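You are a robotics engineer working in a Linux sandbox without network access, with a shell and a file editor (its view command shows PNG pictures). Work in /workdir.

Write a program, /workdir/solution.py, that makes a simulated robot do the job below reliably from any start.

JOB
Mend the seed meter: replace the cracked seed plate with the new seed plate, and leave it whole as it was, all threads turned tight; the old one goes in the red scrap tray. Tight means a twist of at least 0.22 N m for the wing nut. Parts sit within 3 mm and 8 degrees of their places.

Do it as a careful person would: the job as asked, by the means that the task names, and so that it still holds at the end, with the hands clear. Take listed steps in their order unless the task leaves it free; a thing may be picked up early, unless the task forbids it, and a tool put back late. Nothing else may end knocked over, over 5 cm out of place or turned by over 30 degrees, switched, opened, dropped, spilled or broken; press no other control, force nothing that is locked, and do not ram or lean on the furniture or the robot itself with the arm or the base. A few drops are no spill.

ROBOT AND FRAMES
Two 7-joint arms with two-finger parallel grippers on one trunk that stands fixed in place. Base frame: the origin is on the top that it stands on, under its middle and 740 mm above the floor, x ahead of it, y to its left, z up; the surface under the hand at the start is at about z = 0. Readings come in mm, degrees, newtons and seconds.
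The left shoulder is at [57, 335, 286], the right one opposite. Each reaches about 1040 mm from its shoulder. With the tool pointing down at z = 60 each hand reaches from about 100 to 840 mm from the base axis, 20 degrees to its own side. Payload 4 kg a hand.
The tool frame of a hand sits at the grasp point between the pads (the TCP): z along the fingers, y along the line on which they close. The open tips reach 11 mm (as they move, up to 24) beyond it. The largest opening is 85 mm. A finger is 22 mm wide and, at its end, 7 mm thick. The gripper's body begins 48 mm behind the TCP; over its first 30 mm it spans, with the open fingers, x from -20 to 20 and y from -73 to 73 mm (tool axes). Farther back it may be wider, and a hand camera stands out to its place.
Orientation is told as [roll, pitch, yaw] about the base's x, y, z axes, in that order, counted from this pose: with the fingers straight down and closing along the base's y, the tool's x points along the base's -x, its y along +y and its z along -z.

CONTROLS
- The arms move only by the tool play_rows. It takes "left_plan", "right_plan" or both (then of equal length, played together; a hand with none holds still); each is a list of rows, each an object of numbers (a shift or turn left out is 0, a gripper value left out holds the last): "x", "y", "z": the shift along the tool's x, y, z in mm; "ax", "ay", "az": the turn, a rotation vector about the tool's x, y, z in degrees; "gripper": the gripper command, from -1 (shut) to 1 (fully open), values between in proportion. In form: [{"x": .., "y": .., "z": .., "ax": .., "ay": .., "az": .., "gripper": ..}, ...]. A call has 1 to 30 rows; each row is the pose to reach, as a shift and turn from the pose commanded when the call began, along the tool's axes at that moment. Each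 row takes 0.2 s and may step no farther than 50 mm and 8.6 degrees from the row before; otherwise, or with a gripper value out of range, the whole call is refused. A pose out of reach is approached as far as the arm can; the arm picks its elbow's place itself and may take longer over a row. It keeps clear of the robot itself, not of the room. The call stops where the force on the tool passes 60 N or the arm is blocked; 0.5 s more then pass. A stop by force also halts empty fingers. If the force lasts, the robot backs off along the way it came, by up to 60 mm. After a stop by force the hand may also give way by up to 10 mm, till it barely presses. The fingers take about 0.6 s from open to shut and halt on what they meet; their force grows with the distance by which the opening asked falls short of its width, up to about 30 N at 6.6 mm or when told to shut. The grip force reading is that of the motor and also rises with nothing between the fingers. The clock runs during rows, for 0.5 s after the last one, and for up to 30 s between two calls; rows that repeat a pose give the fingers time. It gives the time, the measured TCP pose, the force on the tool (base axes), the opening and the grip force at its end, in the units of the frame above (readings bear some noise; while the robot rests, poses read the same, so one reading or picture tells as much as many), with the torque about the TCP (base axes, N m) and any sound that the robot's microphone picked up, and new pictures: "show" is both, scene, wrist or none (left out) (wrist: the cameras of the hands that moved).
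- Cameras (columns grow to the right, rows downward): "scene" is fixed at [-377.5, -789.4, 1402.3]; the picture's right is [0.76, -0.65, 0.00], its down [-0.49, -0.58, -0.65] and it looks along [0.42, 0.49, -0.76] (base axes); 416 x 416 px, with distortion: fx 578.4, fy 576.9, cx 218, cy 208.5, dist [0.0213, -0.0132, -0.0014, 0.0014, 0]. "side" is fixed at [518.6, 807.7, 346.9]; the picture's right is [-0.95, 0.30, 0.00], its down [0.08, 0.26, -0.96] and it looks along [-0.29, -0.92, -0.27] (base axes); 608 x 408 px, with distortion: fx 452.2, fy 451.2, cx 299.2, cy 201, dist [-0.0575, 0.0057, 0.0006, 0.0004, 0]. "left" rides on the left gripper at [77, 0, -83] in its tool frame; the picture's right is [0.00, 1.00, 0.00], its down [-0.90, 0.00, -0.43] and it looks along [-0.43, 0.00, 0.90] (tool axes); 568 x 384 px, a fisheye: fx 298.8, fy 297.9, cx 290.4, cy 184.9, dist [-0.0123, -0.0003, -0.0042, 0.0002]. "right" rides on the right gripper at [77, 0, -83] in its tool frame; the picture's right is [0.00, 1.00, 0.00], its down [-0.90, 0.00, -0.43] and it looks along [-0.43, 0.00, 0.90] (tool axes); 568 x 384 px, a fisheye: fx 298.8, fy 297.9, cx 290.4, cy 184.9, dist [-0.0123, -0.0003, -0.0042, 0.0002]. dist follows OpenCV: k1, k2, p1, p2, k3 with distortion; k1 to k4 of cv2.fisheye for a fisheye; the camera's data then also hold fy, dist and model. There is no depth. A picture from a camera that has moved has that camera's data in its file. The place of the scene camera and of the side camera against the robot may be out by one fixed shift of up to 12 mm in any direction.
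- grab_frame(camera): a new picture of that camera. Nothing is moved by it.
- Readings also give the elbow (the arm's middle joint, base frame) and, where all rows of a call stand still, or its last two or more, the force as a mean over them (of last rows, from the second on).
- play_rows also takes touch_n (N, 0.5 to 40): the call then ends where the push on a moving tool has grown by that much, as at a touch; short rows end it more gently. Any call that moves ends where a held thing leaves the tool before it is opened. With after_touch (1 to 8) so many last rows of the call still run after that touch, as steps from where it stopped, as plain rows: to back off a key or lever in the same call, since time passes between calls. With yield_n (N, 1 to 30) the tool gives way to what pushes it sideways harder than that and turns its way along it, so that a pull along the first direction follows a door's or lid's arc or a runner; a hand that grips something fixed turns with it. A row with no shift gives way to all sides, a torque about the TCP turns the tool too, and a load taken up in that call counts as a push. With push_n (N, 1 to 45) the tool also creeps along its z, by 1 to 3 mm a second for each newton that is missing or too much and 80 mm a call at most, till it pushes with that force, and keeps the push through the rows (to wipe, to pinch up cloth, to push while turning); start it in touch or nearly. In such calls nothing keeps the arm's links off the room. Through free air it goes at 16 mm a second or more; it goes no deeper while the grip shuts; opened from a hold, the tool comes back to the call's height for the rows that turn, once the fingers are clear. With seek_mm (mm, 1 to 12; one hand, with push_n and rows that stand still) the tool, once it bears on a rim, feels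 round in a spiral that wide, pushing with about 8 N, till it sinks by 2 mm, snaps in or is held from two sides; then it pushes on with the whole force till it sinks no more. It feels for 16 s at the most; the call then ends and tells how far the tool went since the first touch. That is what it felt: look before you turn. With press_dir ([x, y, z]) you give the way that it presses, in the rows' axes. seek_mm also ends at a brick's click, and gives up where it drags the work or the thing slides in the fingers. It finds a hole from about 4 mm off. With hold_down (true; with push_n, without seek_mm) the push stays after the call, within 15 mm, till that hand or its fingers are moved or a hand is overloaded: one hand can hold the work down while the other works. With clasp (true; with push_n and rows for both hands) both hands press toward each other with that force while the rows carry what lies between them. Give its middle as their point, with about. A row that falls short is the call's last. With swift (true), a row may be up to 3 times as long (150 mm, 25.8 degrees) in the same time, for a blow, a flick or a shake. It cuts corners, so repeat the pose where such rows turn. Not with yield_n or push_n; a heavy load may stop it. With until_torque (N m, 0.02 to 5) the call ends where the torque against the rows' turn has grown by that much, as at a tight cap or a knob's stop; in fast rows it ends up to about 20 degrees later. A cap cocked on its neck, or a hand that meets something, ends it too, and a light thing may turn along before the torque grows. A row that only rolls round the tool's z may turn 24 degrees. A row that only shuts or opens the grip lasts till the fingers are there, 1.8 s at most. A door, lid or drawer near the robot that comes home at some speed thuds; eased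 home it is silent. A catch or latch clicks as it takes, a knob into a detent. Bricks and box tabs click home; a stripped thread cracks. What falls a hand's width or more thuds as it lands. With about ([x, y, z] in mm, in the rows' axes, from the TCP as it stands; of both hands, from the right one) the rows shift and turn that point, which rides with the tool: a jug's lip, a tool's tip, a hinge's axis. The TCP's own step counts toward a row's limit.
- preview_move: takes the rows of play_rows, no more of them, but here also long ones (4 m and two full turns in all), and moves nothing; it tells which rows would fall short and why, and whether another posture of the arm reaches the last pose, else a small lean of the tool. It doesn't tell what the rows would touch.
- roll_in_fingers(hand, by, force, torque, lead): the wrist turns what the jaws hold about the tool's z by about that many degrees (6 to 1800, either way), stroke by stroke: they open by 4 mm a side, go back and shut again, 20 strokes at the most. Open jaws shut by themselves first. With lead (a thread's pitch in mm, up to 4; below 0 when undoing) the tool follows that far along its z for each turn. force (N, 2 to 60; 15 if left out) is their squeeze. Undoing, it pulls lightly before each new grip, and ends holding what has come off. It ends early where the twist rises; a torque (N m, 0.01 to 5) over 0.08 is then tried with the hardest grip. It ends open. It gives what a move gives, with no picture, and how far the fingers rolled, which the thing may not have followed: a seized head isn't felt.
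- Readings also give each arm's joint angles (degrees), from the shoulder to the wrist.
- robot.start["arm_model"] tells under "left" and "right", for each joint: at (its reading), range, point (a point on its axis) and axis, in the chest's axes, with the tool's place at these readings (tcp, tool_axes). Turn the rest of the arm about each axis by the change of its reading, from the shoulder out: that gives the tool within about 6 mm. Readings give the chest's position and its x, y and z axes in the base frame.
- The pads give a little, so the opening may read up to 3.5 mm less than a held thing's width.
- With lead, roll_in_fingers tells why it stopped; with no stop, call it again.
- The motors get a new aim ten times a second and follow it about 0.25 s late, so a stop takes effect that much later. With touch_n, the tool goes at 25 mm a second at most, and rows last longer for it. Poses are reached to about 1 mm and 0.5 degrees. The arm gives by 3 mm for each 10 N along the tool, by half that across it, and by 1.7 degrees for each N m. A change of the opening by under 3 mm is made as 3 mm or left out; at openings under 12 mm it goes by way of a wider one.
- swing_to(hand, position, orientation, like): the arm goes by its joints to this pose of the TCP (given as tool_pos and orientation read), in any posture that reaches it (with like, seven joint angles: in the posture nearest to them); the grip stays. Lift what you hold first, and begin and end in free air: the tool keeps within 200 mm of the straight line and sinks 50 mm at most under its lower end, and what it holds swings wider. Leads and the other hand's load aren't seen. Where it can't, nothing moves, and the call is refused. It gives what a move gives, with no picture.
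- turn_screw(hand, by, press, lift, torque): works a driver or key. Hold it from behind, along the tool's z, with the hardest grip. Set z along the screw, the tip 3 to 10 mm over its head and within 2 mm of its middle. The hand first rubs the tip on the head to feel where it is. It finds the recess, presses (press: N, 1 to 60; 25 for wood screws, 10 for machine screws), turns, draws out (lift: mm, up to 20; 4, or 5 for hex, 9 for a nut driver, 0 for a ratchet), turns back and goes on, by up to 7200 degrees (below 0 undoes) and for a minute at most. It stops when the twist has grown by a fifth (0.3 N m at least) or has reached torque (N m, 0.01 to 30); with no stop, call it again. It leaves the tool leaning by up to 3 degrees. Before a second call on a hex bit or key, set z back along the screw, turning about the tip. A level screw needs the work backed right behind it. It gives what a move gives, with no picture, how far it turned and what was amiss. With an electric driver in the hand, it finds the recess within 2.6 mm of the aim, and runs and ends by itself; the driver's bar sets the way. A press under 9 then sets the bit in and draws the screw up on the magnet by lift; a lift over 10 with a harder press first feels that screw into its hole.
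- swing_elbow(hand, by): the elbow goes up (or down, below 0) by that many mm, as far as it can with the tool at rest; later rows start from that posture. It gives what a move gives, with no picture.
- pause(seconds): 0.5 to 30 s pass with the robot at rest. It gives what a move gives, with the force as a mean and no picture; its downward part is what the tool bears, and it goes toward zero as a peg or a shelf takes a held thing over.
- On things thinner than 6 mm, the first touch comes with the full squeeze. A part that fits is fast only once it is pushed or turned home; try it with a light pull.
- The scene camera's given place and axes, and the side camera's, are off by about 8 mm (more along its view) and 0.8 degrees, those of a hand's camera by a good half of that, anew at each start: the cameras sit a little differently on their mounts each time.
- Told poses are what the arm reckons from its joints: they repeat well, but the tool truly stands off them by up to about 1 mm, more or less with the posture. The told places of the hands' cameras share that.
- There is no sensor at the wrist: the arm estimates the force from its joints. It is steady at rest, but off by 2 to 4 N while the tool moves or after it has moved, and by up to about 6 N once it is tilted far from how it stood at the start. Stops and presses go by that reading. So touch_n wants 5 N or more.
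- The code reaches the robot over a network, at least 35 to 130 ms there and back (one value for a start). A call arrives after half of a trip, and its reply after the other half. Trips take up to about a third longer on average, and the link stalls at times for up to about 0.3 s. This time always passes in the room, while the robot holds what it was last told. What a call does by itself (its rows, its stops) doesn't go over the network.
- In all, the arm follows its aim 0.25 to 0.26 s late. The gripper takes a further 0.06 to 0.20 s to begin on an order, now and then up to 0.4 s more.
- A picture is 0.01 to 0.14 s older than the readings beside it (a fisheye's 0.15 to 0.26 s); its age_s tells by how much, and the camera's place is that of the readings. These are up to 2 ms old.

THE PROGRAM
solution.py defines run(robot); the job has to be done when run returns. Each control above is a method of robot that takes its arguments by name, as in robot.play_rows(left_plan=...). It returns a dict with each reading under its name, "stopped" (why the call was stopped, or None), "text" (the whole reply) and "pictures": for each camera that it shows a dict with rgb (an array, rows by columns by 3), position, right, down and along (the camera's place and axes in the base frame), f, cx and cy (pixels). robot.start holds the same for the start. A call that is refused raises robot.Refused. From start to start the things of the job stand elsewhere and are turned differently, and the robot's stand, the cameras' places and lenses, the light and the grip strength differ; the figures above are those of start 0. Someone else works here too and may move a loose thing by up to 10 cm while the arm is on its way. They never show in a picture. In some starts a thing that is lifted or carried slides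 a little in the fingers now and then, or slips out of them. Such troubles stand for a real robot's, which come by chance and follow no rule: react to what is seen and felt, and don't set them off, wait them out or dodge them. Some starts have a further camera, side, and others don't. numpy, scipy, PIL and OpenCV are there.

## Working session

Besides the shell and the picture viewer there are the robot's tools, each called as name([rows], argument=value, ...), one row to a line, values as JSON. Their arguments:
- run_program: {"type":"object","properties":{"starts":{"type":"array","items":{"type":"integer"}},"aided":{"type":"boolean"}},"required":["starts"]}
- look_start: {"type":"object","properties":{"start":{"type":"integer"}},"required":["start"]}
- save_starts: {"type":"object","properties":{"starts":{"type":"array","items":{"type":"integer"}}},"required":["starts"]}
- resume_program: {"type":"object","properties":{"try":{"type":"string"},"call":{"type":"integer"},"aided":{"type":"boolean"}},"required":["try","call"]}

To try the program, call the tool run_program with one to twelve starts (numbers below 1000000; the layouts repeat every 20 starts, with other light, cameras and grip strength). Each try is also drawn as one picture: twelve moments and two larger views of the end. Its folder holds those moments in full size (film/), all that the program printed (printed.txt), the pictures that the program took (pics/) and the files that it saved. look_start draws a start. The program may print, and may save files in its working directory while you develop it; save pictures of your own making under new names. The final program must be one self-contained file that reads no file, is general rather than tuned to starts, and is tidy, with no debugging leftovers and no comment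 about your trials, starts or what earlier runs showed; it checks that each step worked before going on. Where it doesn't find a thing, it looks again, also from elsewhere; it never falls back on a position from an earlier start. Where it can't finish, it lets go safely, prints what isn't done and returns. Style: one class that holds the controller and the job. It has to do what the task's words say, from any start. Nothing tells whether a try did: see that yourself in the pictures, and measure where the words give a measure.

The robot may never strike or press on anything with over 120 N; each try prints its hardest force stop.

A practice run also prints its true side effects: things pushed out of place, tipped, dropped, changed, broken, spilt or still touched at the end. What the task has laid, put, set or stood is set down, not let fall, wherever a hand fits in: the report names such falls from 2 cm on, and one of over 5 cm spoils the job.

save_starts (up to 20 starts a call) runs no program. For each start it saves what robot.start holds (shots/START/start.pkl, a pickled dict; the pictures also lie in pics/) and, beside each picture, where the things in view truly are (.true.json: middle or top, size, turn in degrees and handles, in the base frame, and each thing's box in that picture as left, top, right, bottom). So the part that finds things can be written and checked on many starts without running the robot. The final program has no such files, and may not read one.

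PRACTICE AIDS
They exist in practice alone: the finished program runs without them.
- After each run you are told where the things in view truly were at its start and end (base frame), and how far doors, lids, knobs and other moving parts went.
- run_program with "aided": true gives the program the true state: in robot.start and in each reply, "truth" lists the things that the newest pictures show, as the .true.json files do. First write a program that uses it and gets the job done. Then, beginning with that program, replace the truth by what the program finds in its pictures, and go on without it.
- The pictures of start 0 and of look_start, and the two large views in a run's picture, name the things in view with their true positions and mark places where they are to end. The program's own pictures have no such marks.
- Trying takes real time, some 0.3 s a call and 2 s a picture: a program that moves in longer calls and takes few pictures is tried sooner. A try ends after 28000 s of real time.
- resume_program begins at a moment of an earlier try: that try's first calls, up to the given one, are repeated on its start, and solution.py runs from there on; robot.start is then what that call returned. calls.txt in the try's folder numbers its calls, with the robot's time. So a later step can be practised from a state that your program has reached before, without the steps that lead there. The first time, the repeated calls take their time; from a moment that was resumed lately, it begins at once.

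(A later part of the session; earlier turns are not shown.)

```bash
cd /workdir; mkdir -p v; python3 -c "
import pickle,numpy as np,cv2
ims=[]
for s in range(20):
    d=pickle.load(open(f'shots/{s}/start.pkl','rb'))
    im=cv2.resize(d['pictures']['scene']['rgb'],(400,400)).copy()
    print(s,{c:(p['rgb'].shape,p['f'],p['model'],p['position']) for c,p in d['pictures'].items()})
    cv2.putText(im,str(s),(5,25),0,0.9,(255,255,0),2)
    ims.append(im)
g=np.vstack([np.hstack(ims[i*5:i*5+5]) for i in range(4)])
cv2.imwrite('v/scenes.png',g[:,:,::-1])
"
```

```text
0 {'scene': ((416, 416, 3), 578.4, 'radial', array([-377.5, -789.4, 1402.3])), 'right': ((384, 568, 3), 298.8, 'fisheye', array([374.8, -80. , 381.4])), 'left': ((384, 568, 3), 298.8, 'fisheye', array([371.8, 306.4, 426.4])), 'side': ((408, 608, 3), 452.2, 'radial', array([518.6, 807.7, 346.9]))}
1 {'scene': ((416, 416, 3), 450.6, 'radial', array([-84.1, 340.3, 856.7])), 'right': ((384, 568, 3), 298.8, 'fisheye', array([ 401.4, -259.3,  380.3])), 'left': ((384, 568, 3), 298.8, 'fisheye', array([361.6, 137.8, 406.3])), 'side': ((408, 608, 3), 438.0, 'radial', array([ 124.5, -829.2,  378.9]))}
2 {'scene': ((416, 416, 3), 434.6, 'radial', array([ 183.4, -652.9,  735.4])), 'right': ((384, 568, 3), 298.8, 'fisheye', array([ 271.7, -142. ,  467.7])), 'left': ((384, 568, 3), 298.8, 'fisheye', array([362.9, 133.5, 378.7])), 'side': ((408, 608, 3), 524.1, 'radial', array([-271.5,  532.1,  483.2]))}
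3 {'scene': ((416, 416, 3), 464.9, 'radial', array([-152.2,  338. ,  830.1])), 'right': ((384, 568, 3), 298.8, 'fisheye', array([ 290.2, -277.5,  427.7])), 'left': ((384, 568, 3), 298.8, 'fisheye', array([290.2,  80.6, 454.8])), 'side': ((408, 608, 3), 524.1, 'radial', array([-705.3,  528.5,  664.5]))}
4 {'scene': ((416, 416, 3), 472.3, 'radial', array([-402.6,  255.9,  763.1])), 'right': ((384, 568, 3), 298.8, 'fisheye', array([ 414.3, -475.2,  360.9])), 'left': ((384, 568, 3), 298.8, 'fisheye', array([467.1,  11.4, 366.6])), 'side': ((408, 608, 3), 524.1, 'radial', array([-845.7,  522.9,  476.1]))}
5 {'scene': ((416, 416, 3), 535.7, 'radial', array([-244.7, -318.8,  821.3])), 'right': ((384, 568, 3), 298.8, 'fisheye', array([ 362.7, -131.3,  394.5])), 'left': ((384, 568, 3), 298.8, 'fisheye', array([288.7, 279.3, 436.2])), 'side': ((408, 608, 3), 524.1, 'radial', array([-18.1, 912.6, 360.6]))}
6 {'scene': ((416, 416, 3), 578.4, 'radial', array([-375.6,  747.7,  851.9])), 'right': ((384, 568, 3), 298.8, 'fisheye', array([ 297.6, -267.8,  453.3])), 'left': ((384, 568, 3), 298.8, 'fisheye', array([381.2,  37.7, 469.5])), 'side': ((408, 608, 3), 524.1, 'radial', array([ -263.2, -1169.6,   445.7]))}
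7 {'scene': ((416, 416, 3), 578.4, 'radial', array([-326.2,  345.7, 1127. ])), 'right': ((384, 568, 3), 298.8, 'fisheye', array([ 362.2, -134.3,  425.1])), 'left': ((384, 568, 3), 298.8, 'fisheye', array([240.8, 202.3, 468. ])), 'side': ((408, 608, 3), 481.8, 'radial', array([  -2.2, -750.4,  347.9]))}
8 {'scene': ((416, 416, 3), 578.4, 'radial', array([-284.5,  805.5, 1037.3])), 'right': ((384, 568, 3), 298.8, 'fisheye', array([300.9,   4.1, 373.8])), 'left': ((384, 568, 3), 298.8, 'fisheye', array([303.6, 387.8, 426.1])), 'side': ((408, 608, 3), 425.0, 'radial', array([ 110.7, -703.2,  449.6]))}
9 {'scene': ((416, 416, 3), 578.4, 'radial', array([-762.1,  841.7, 1137.2])), 'right': ((384, 568, 3), 298.8, 'fisheye', array([ 327. , -220.9,  440.3])), 'left': ((384, 568, 3), 298.8, 'fisheye', array([352.5, 164.2, 445.9])), 'side': ((408, 608, 3), 425.7, 'radial', array([ 128.3, -826. ,  459. ]))}
10 {'scene': ((416, 416, 3), 430.9, 'radial', array([ 284.1, -629.5,  705. ])), 'right': ((384, 568, 3), 298.8, 'fisheye', array([ 363.2, -129.3,  390.5])), 'left': ((384, 568, 3), 298.8, 'fisheye', array([337.8, 197.3, 391.8])), 'side': ((408, 608, 3), 524.1, 'radial', array([ 5.0000e-01, -1.4889e+03,  5.7860e+02]))}
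11 {'scene': ((416, 416, 3), 578.4, 'radial', array([-535.1, -692.8,  920.3])), 'right': ((384, 568, 3), 298.8, 'fisheye', array([ 260.3, -313. ,  460.3])), 'left': ((384, 568, 3), 298.8, 'fisheye', array([292.8,  69.8, 452.2])), 'side': ((408, 608, 3), 524.1, 'radial', array([-1119.7,  -934.5,   518.1]))}
12 {'scene': ((416, 416, 3), 578.4, 'radial', array([-249.7, 1436.2, 1104.5])), 'right': ((384, 568, 3), 298.8, 'fisheye', array([298.9, -34. , 378. ])), 'left': ((384, 568, 3), 298.8, 'fisheye', array([392.4, 405.7, 406.6])), 'side': ((408, 608, 3), 524.1, 'radial', array([ 493.3, -759.8,  415.9]))}
13 {'scene': ((416, 416, 3), 578.4, 'radial', array([-303.3,  552.9, 1036.3])), 'right': ((384, 568, 3), 298.8, 'fisheye', array([ 334.7, -354.6,  366.6])), 'left': ((384, 568, 3), 298.8, 'fisheye', array([381.8,  24.4, 469.5])), 'side': ((408, 608, 3), 499.1, 'radial', array([-310.8,  520.5,  367.8]))}
14 {'scene': ((416, 416, 3), 578.4, 'radial', array([-329.2,  705.9, 1517.3])), 'right': ((384, 568, 3), 298.8, 'fisheye', array([ 306.7, -252.3,  465.4])), 'left': ((384, 568, 3), 298.8, 'fisheye', array([362. , 137.2, 405.8])), 'side': ((408, 608, 3), 524.1, 'radial', array([ -19.7, 1048.6,  658.5]))}
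15 {'scene': ((416, 416, 3), 405.1, 'radial', array([-104.5,  338.1,  862. ])), 'right': ((384, 568, 3), 298.8, 'fisheye', array([ 291.3, -469.6,  464.1])), 'left': ((384, 568, 3), 298.8, 'fisheye', array([382.8,   1.8, 469.4])), 'side': ((408, 608, 3), 473.9, 'radial', array([ 408.9, -922.8,  410.4]))}
16 {'scene': ((416, 416, 3), 436.2, 'radial', array([-96.9, 563.9, 787.3])), 'right': ((384, 568, 3), 298.8, 'fisheye', array([298.9, -10.2, 402.9])), 'left': ((384, 568, 3), 298.8, 'fisheye', array([354.6, 331.4, 393.1])), 'side': ((408, 608, 3), 450.0, 'radial', array([ 393.8, -676.3,  535.4]))}
17 {'scene': ((416, 416, 3), 578.4, 'radial', array([-415.4, 1065.8, 1376.9])), 'right': ((384, 568, 3), 298.8, 'fisheye', array([379.1, -64.8, 445.9])), 'left': ((384, 568, 3), 298.8, 'fisheye', array([411.1, 466.6, 383.6])), 'side': ((408, 608, 3), 524.1, 'radial', array([-495.8, -404.5,  475.2]))}
18 {'scene': ((416, 416, 3), 578.4, 'radial', array([-426.6,  859.8, 1438.3])), 'right': ((384, 568, 3), 298.8, 'fisheye', array([296. , -48.5, 429.6])), 'left': ((384, 568, 3), 298.8, 'fisheye', array([350.3, 335.5, 432.7])), 'side': ((408, 608, 3), 524.1, 'radial', array([-371.1,  677.5,  343.9]))}
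19 {'scene': ((416, 416, 3), 578.4, 'radial', array([-310.2, -848.7, 1392.3])), 'right': ((384, 568, 3), 298.8, 'fisheye', array([ 365.8, -127.6,  394.9])), 'left': ((384, 568, 3), 298.8, 'fisheye', array([371.5, 306.6, 364.7])), 'side': ((408, 608, 3), 459.3, 'radial', array([  37.7, -770.9,  324.2]))}
```

View /workdir/v/scenes.png

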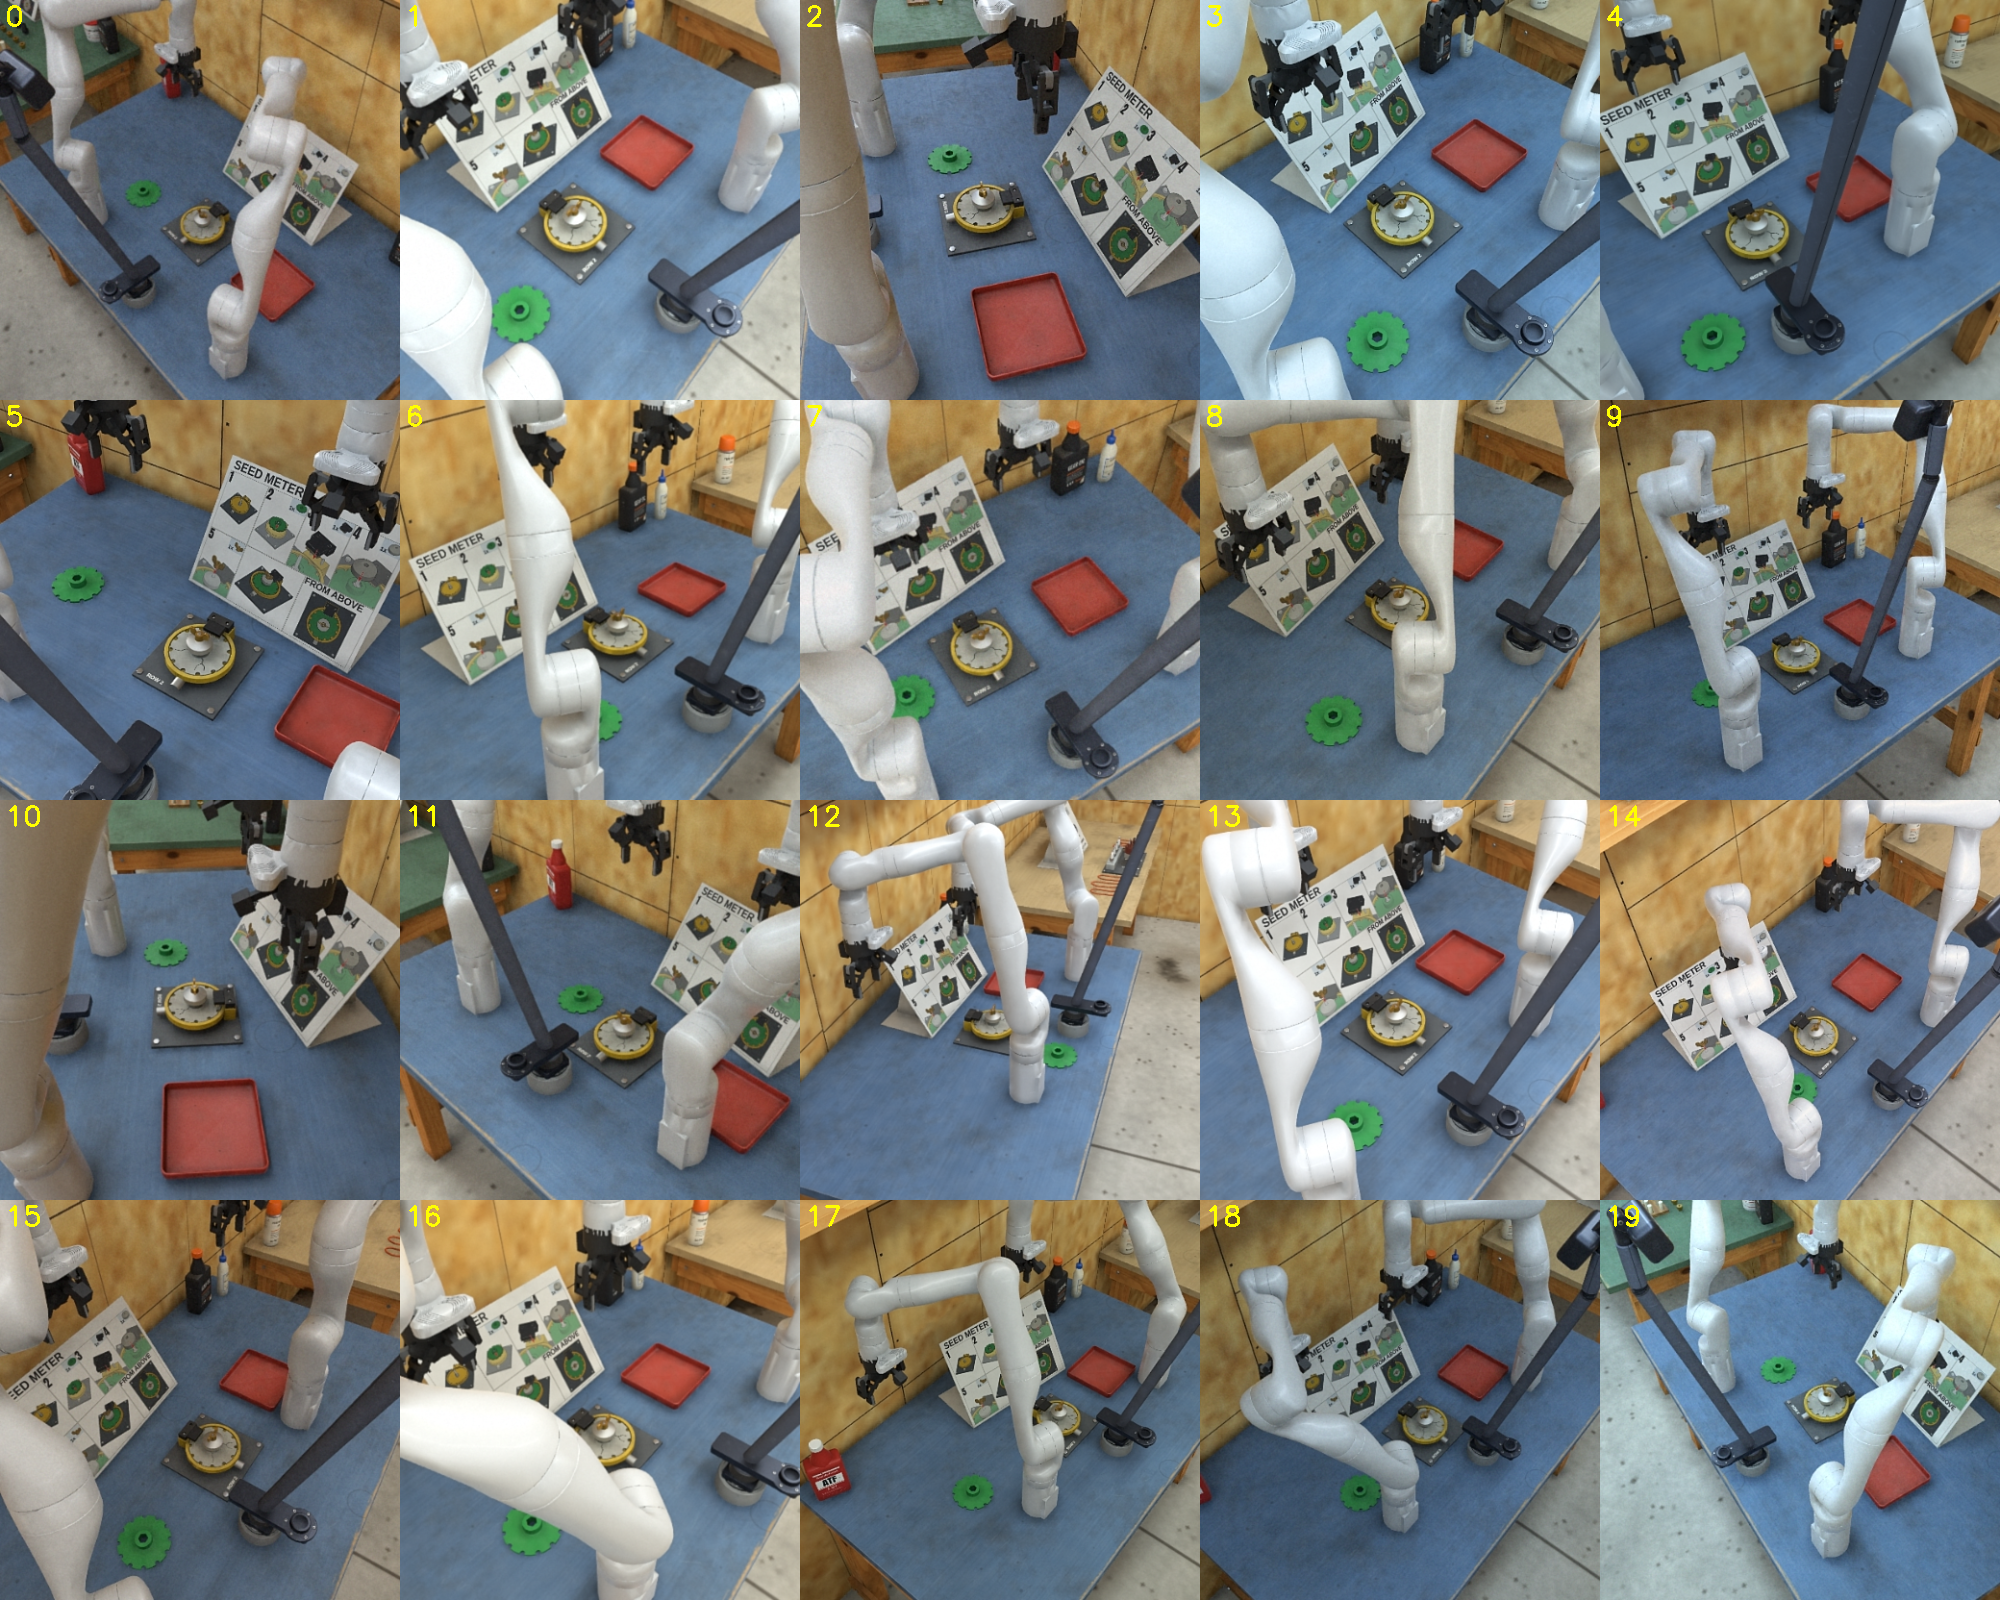

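```bash
cd /workdir; mkdir -p dev; cat > dev/base.py <<'EOF'
import math, pickle, time
import numpy as np, cv2
from scipy.spatial.transform import Rotation as Rot
R0 = np.diag([-1.0, 1.0, -1.0])
def rpy(r, p, y):
    return Rot.from_euler('xyz', [r, p, y], degrees=True).as_matrix() @ R0
class Dev:
    def __init__(s, robot):
        s.r = robot; s.last = dict(robot.start); s.n = 0; s.log=[]
    def up(s, o):
        for k, v in o.items(): s.last[k] = v
        return o
    def pose(s, h):
        return np.array(s.last[h + '_tool_pos'], float), rpy(*s.last[h + '_orientation'])
    def say(s, h, tag=''):
        l = s.last
        print(tag, 't', l['time_s'], 'pos', l[h+'_tool_pos'], 'ori', l[h+'_orientation'], 'F', l[h+'_force'], 'T', l[h+'_wrist_torque'], 'w', l[h+'_gripper_width'], 'gf', l[h+'_finger_force'], 'J', l[h+'_joint angles'], 'stop', l.get('stopped'))
    def move(s, h, p, R=None, step=40, astep=8, grip=None, hold=0, **kw):
        while True:
            p0, Rc = s.pose(h)
            Rt = Rc if R is None else R
            d = Rc.T @ (np.array(p, float) - p0)
            rv = Rot.from_matrix(Rc.T @ Rt).as_rotvec(degrees=True)
            n = max(1, math.ceil(np.linalg.norm(d) / step), math.ceil(np.linalg.norm(rv) / astep))
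            m = min(n, 30 - hold)
            rows = []
            for i in list(range(1, m + 1)) + [m] * hold:
                f = i / n
                row = dict(zip(['x', 'y', 'z', 'ax', 'ay', 'az'], map(float, np.r_[d * f, rv * f])))
                if grip is not None: row['gripper'] = grip
                rows.append(row)
            o = s.up(s.r.play_rows(**{h + '_plan': rows}, **kw))
            if m == n or o['stopped']: return o
    def grip(s, h, w, n=2):
        g = float(np.clip(w / 85 * 2 - 1, -1, 1))
        return s.up(s.r.play_rows(**{h + '_plan': [{'gripper': g}] * n}))
    def snap(s, cam, name):
        o = s.r.grab_frame(camera=cam)
        pic = o['pictures'][cam]
        pickle.dump(dict(pic=pic, state={k: v for k, v in s.last.items() if k not in ('pictures',)}, truth=o.get('truth')), open(f'{name}.pkl', 'wb'))
        return pic
    def truth(s, name, o=None):
        o = o or s.r.start
        t = o['truth']
        t = t['things'] if isinstance(t, dict) else t
        for q in t:
            if q['name'] == name and 'centre' in q: return q
EOF
cat > dev/e1.py <<'EOF'
def run(robot):
    d = Dev(robot)
    print(robot.start['truth'])
    print([a for a in dir(robot) if not a.startswith('_')])
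    h='right'
    for i,(y,x,z) in enumerate([(-10,400,270),(-110,490,290),(-110,430,190)]):
        o=d.move(h,[x,y,z],rpy(0,-25,0)); d.say(h); d.snap(h,f'leaf{i}')
    print(o['text'])
    d.move(h,[350,-250,300],rpy(0,0,0))
    h='left'
    for i,(y,x,z) in enumerate([(100,490,290),(100,430,190)]):
        o=d.move(h,[x,y,z],rpy(0,-25,0)); d.say(h); d.snap(h,f'leafl{i}')
    d.move(h,[290,50,200],rpy(0,0,0)); d.say(h); d.snap(h,'m0')
    d.move(h,[290,50,130],rpy(0,0,0)); d.say(h); d.snap(h,'m1')
    d.move(h,[290,50,130],rpy(0,0,-90)); d.say(h); d.snap(h,'m2')
    d.move(h,[354,50,110],rpy(0,0,-90)); d.say(h); d.snap(h,'m3')
    d.move(h,[354,50,130],rpy(0,0,0)); d.say(h); d.snap(h,'m4')
    d.move(h,[354,50,130],rpy(0,0,90)); d.say(h); d.snap(h,'m5')
    d.move(h,[243,304,150],rpy(0,0,0)); d.say(h); d.snap(h,'p0')
    d.move(h,[280,304,60],rpy(0,0,0)); d.say(h); d.snap(h,'p1')
EOF
cat dev/base.py dev/e1.py > solution.py
```

```text
(no output)
```

run_program(starts=[0], aided=true)

```text
start 0: the program ran to its end; ended at 26 s after 27 calls; force stops 0; side effects: none; picture: runs/002_start0/film.png
truly, at the start (base frame, mm): seed plate middle [243.0, 304.0, 11.0], turned 145.0 degrees; cut-off brush middle [355.0, 50.0, 51.0], turned -90.0 degrees; hub cone middle [290.0, 50.0, 68.0], turned -90.0 degrees; wing nut middle [290.0, 50.0, 89.0], turned -90.0 degrees; cracked seed plate middle [290.0, 50.0, 47.0], turned -90.0 degrees; red scrap tray top [310.0, -240.0, 4.0], turned -90.0 degrees; leaflet middle [601.0, -11.0, 133.0], turned -91.0 degrees; red scrap tray middle [310.0, -240.0, 13.0], turned -90.0 degrees
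truly, at the end (base frame, mm): seed plate middle [243.0, 304.0, 11.0], turned 145.0 degrees; cut-off brush middle [355.0, 50.0, 51.0], turned -90.0 degrees; hub cone middle [290.0, 50.0, 68.0], turned -90.0 degrees; wing nut middle [290.0, 50.0, 89.0], turned -90.0 degrees; cracked seed plate middle [290.0, 50.0, 47.0], turned -90.0 degrees; red scrap tray top [310.0, -240.0, 4.0], turned -90.0 degrees; red scrap tray middle [310.0, -240.0, 13.0], turned -90.0 degrees; leaflet middle [601.0, -11.0, 133.0], turned -91.0 degrees; oil bottle middle [665.0, -450.0, 109.0], turned -84.0 degrees
 85.1 gf 0.1 J [36.2, 14.7, -7.7, 120.8, 38.3, 31.5, 105.9] stop None
time_s: 4.1
left_tool_pos: [448.9, 306.1, 342.9]
left_orientation: [0.1, 0.0, 0.0]
left_force: [0.0, -0.1, -0.3]
left_wrist_torque: [0.03, -0.02, 0.01]
left_gripper_width: 85.1
left_finger_force: 0.1
left_joint angles: [-32.8, 16.2, -48.3, 86.6, 12.2, 82.6, 164.1]
left_elbow: [149.9, 397.0, 691.0]
right_tool_pos: [430.3, -109.5, 189.5]
right_orientation: [0.0, -25.2, 0.0]
right_force: [0.0, 0.5, -2.2]
right_wrist_torque: [-0.16, -0.14, -0.04]
right_gripper_width: 85.1
right_finger_force: 0.1
right_joint angles: [36.2, 14.7, -7.7, 120.8, 38.3, 31.5, 105.9]
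right_elbow: [147.9, -272.2, 693.1]
right joints allow a turn about the tool's z of: [360.0, -80.0]
chest position: [0.0, 0.2, 285.8]
chest axes: [[1.0, 0.0, 0.0], [0.0, 1.0, 0.0], [0.0, 0.0, 1.0]]
 t 7.6 pos [489.9, 100.6, 290.1] ori [0.1, -24.7, 0.2] F [0.9, 0.6, 1.5] T [-0.03, 0.17, 0.06] w 85.1 gf 0.0 J [2.5, 17.7, -45.3, 100.0, 37.3, 54.6, 116.6] stop None
 t 8.8 pos [430.2, 100.1, 189.1] ori [0.0, -25.6, -0.3] F [0.4, 0.4, 1.2] T [0.1, 0.19, 0.02] w 85.1 gf 0.1 J [13.2, 19.4, -38.6, 119.4, 53.2, 39.6, 91.3] stop None
 t 10.3 pos [290.3, 50.3, 200.9] ori [0.0, -0.2, -0.2] F [2.6, -1.0, 1.7] T [0.12, 0.38, 0.0] w 85.1 gf 0.1 J [10.3, 23.1, -53.5, 109.7, 22.0, 58.0, 106.6] stop None
 t 11.3 pos [288.8, 49.4, 129.5] ori [0.3, 0.4, 0.3] F [-0.6, -0.2, 2.4] T [0.11, -0.01, -0.01] w 85.1 gf 0.0 J [16.5, 30.3, -47.1, 115.6, 29.9, 47.3, 98.7] stop None
 t 14.4 pos [291.1, 50.5, 131.0] ori [-0.1, -0.6, -90.0] F [0.8, -1.0, 0.6] T [0.19, 0.03, 0.04] w 85.1 gf 0.1 J [2.9, 45.1, -74.3, 115.9, 51.0, 60.6, 168.0] stop None
 t 15.4 pos [354.0, 49.8, 109.0] ori [-0.1, 0.3, -90.0] F [-1.0, -0.9, 1.7] T [0.16, 0.01, -0.06] w 85.1 gf 0.0 J [1.0, 52.9, -73.0, 108.8, 56.9, 65.7, 173.3] stop None
 t 18.4 pos [353.6, 49.5, 130.8] ori [0.0, -0.5, -0.1] F [0.9, -1.9, 0.1] T [0.3, 0.13, -0.03] w 85.1 gf 0.0 J [7.9, 37.7, -54.2, 108.3, 38.4, 53.9, 99.8] stop None
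 t 21.5 pos [354.1, 50.5, 130.2] ori [0.4, 0.0, 90.1] F [0.9, 1.0, -1.1] T [-0.25, 0.09, -0.07] w 85.1 gf 0.1 J [21.9, 29.9, -30.0, 108.2, 19.4, 47.2, 27.9] stop None
 t 24.5 pos [243.0, 304.3, 149.8] ori [-0.3, -0.3, -0.1] F [0.9, -1.0, 0.7] T [0.2, 0.2, -0.07] w 85.1 gf 0.0 J [-72.9, 19.6, -95.0, 141.8, 29.0, 43.3, 135.9] stop None
 t 25.9 pos [280.1, 304.3, 59.1] ori [0.2, 0.2, 0.2] F [-0.9, 0.2, 1.3] T [-0.06, -0.06, 0.19] w 85.1 gf 0.2 J [-31.7, 32.8, -52.0, 144.8, 63.2, 28.7, 104.3] stop None
```

```bash
cd /workdir; ls runs/002_start0 runs/002_start0/pics; head -c 2500 runs/002_start0/printed.txt; cat runs/002_start0/calls.txt | head -20
cat > dev/mont.py <<'EOF'
import sys,pickle,cv2,numpy as np
# usage: mont.py out cols scale files...
out,cols,sc=sys.argv[1],int(sys.argv[2]),float(sys.argv[3])
ims=[]
for f in sys.argv[4:]:
    if f.endswith('.pkl'): im=pickle.load(open(f,'rb'))['pic']['rgb'][:,:,::-1]
    else: im=cv2.imread(f)
    im=cv2.resize(np.ascontiguousarray(im),None,fx=sc,fy=sc,interpolation=cv2.INTER_CUBIC if sc>1 else cv2.INTER_AREA)
    cv2.putText(im,'/'.join(f.split('/')[-3:])[-34:],(4,14),0,0.45,(0,255,255),1)
    ims.append(im)
H=max(i.shape[0] for i in ims);W=max(i.shape[1] for i in ims)
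ims=[cv2.copyMakeBorder(i,0,H-i.shape[0],0,W-i.shape[1],0) for i in ims]
while len(ims)%cols: ims.append(np.zeros_like(ims[0]))
cv2.imwrite(out,np.vstack([np.hstack(ims[i:i+cols]) for i in range(0,len(ims),cols)]))
EOF
R=runs/002_start0; python3 dev/mont.py v/a.png 2 1.6 $R/leaf0.pkl $R/leaf1.pkl $R/leaf2.pkl $R/leafl0.pkl $R/leafl1.pkl;  python3 dev/mont.py v/b.png 2 1.6 $R/m?.pkl $R/p?.pkl
```

```text
runs/002_start0:
calls.txt
film
film.png
leaf0.pkl
leaf1.pkl
leaf2.pkl
leafl0.pkl
leafl1.pkl
m0.pkl
m1.pkl
m2.pkl
m3.pkl
m4.pkl
m5.pkl
p0.pkl
p1.pkl
pics
printed.txt
solution.py

runs/002_start0/pics:
000_left.json
000_left.png
000_right.json
000_right.png
000_scene.json
000_scene.png
000_side.json
000_side.png
002_right.json
002_right.png
004_right.json
004_right.png
006_right.json
006_right.png
010_left.json
010_left.png
012_left.json
012_left.png
014_left.json
014_left.png
017_left.json
017_left.png
019_left.json
019_left.png
021_left.json
021_left.png
024_left.json
024_left.png
026_left.json
026_left.png
029_left.json
029_left.png
031_left.json
031_left.png
[{'name': 'seed plate', 'centre': [243.0, 304.0, 11.0], 'size': [120.0, 120.0, 22.0], 'yaw': 145.0, 'tilt': 0, 'foot_top_z': [0.0, 22.0]}, {'name': 'cut-off brush', 'centre': [355.0, 50.0, 51.0], 'size': [52.0, 47.0, 18.0], 'yaw': -90.0, 'tilt': 0, 'foot_top_z': [42.0, 60.0]}, {'name': 'hub cone', 'centre': [290.0, 50.0, 68.0], 'size': [52.0, 52.0, 20.0], 'yaw': -90.0, 'tilt': 0, 'foot_top_z': [58.0, 78.0]}, {'name': 'wing nut', 'centre': [290.0, 50.0, 89.0], 'size': [44.0, 18.0, 22.0], 'yaw': -90.0, 'tilt': 0, 'foot_top_z': [78.0, 100.0]}, {'name': 'cracked seed plate', 'centre': [290.0, 50.0, 47.0], 'size': [120.0, 120.0, 22.0], 'yaw': -90.0, 'tilt': 0, 'foot_top_z': [36.0, 58.0]}, {'name': 'red scrap tray', 'top':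 [310.0, -240.0, 4.0], 'size': [168.0, 168.0], 'yaw': -90.0}, {'name': 'leaflet', 'centre': [601.0, -11.0, 133.0], 'size': [420.0, 193.0, 265.0], 'yaw': -91.0, 'tilt': 0, 'foot_top_z': [0.0, 265.0]}, {'name': 'red scrap tray', 'centre': [310.0, -240.0, 13.0], 'size': [180.0, 180.0, 25.0], 'yaw': -90.0, 'tilt': 0, 'foot_top_z': [0.0, 25.0]}]
['Refused', 'start']
 t 1.4 pos [400.9, -9.6, 270.6] ori [-0.1, -25.1, 0.0] F [-0.2, 1.3, -2.5] T [-0.26, -0.28, -0.06] w 85.1 gf 0.1 J [45.9, 14.9, -13.5, 102.5, 31.3, 53.5, 104.5] stop None
 t 2.9 pos [489.1, -110.3, 289.5] ori [0.1, -25.0, 0.1] F [-1.1, 0.9, -1.2] T [-0.29, -0.11, -0.13] w 85.1 gf 0.0 J [27.3, 11.9, -10.7, 102.4, 23.1, 47.8, 129.8] stop None
 t 4.1 pos [430.3, -109.5, 189.5] ori [0.0, -25.2, 0.0] F [0.0, 0.5, -2.2] T [-0.16, -0.14, -0.04] w 85.1 gf 0.1 J [36.2, 14.7, -7.7, 120.8, 38.3, 31.5, 105.9] stop None
time_s: 4.1
left_tool_pos: [448.9, 306.1, 342.9]
left_orientation: [0.1, 0.0, 0.0]
left_force: [0.0, -0.1, -0.3]
left_wrist_torque: [0.03, -0.02, 0.01]
left_gripper_width: 85.1
left_finger_force: 0.1
left_joint angles: [-32.8, 16.2, -48.3, 86.6, 12.2, 82.6, 164.1]
left_elbow: [149.9, 397.0, 691.0]
right_tool_pos: [430.3, -109.5, 189.5]
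right_orientation: [0.0, -25.2, 0.0]
right_force: [0.0, 0.5, -2.2]
right_wrist_torque: [-0.16, -0.14, -0.04]
right_gripper_width: 85.1
right_finger_force: 0.1
right_joint angles: [36.2, 14.7, -7.7, 120.8, 38.3, 31.5, 105.9]
right_elbow: [147.9, -272.2, 693.1]
right joints allow a turn about the tool's z of: [360.0, -80.0]
chest position: [0.0, 0.2, 285.8]
chest axes: [[1.0, 0.0, 0.0], [0.0, 1.0, 0.0], [0.0, 0.0, 1.0]]
 t 7.6 pos [489.9, 100.6, 290.1] ori [0.1, -24.7, 0.2] F [0.9, 0.6, 1.5] T [-0.03, 0.17, 0.06] w 85.1 gf 0.0 J [2.5, 17.7, -45.3, 100.0, 1 1.4 s play_rows
2 1.5 s grab_frame
3 2.9 s play_rows
4 2.9 s grab_frame
5 4.1 s play_rows
6 4.1 s grab_frame
7 5.8 s play_rows
8 7.6 s play_rows
9 7.7 s grab_frame
10 8.8 s play_rows
11 8.9 s grab_frame
12 10.3 s play_rows
13 10.3 s grab_frame
14 11.3 s play_rows
15 11.4 s grab_frame
16 14.4 s play_rows
17 14.4 s grab_frame
18 15.4 s play_rows
19 15.5 s grab_frame
20 18.4 s play_rows
```

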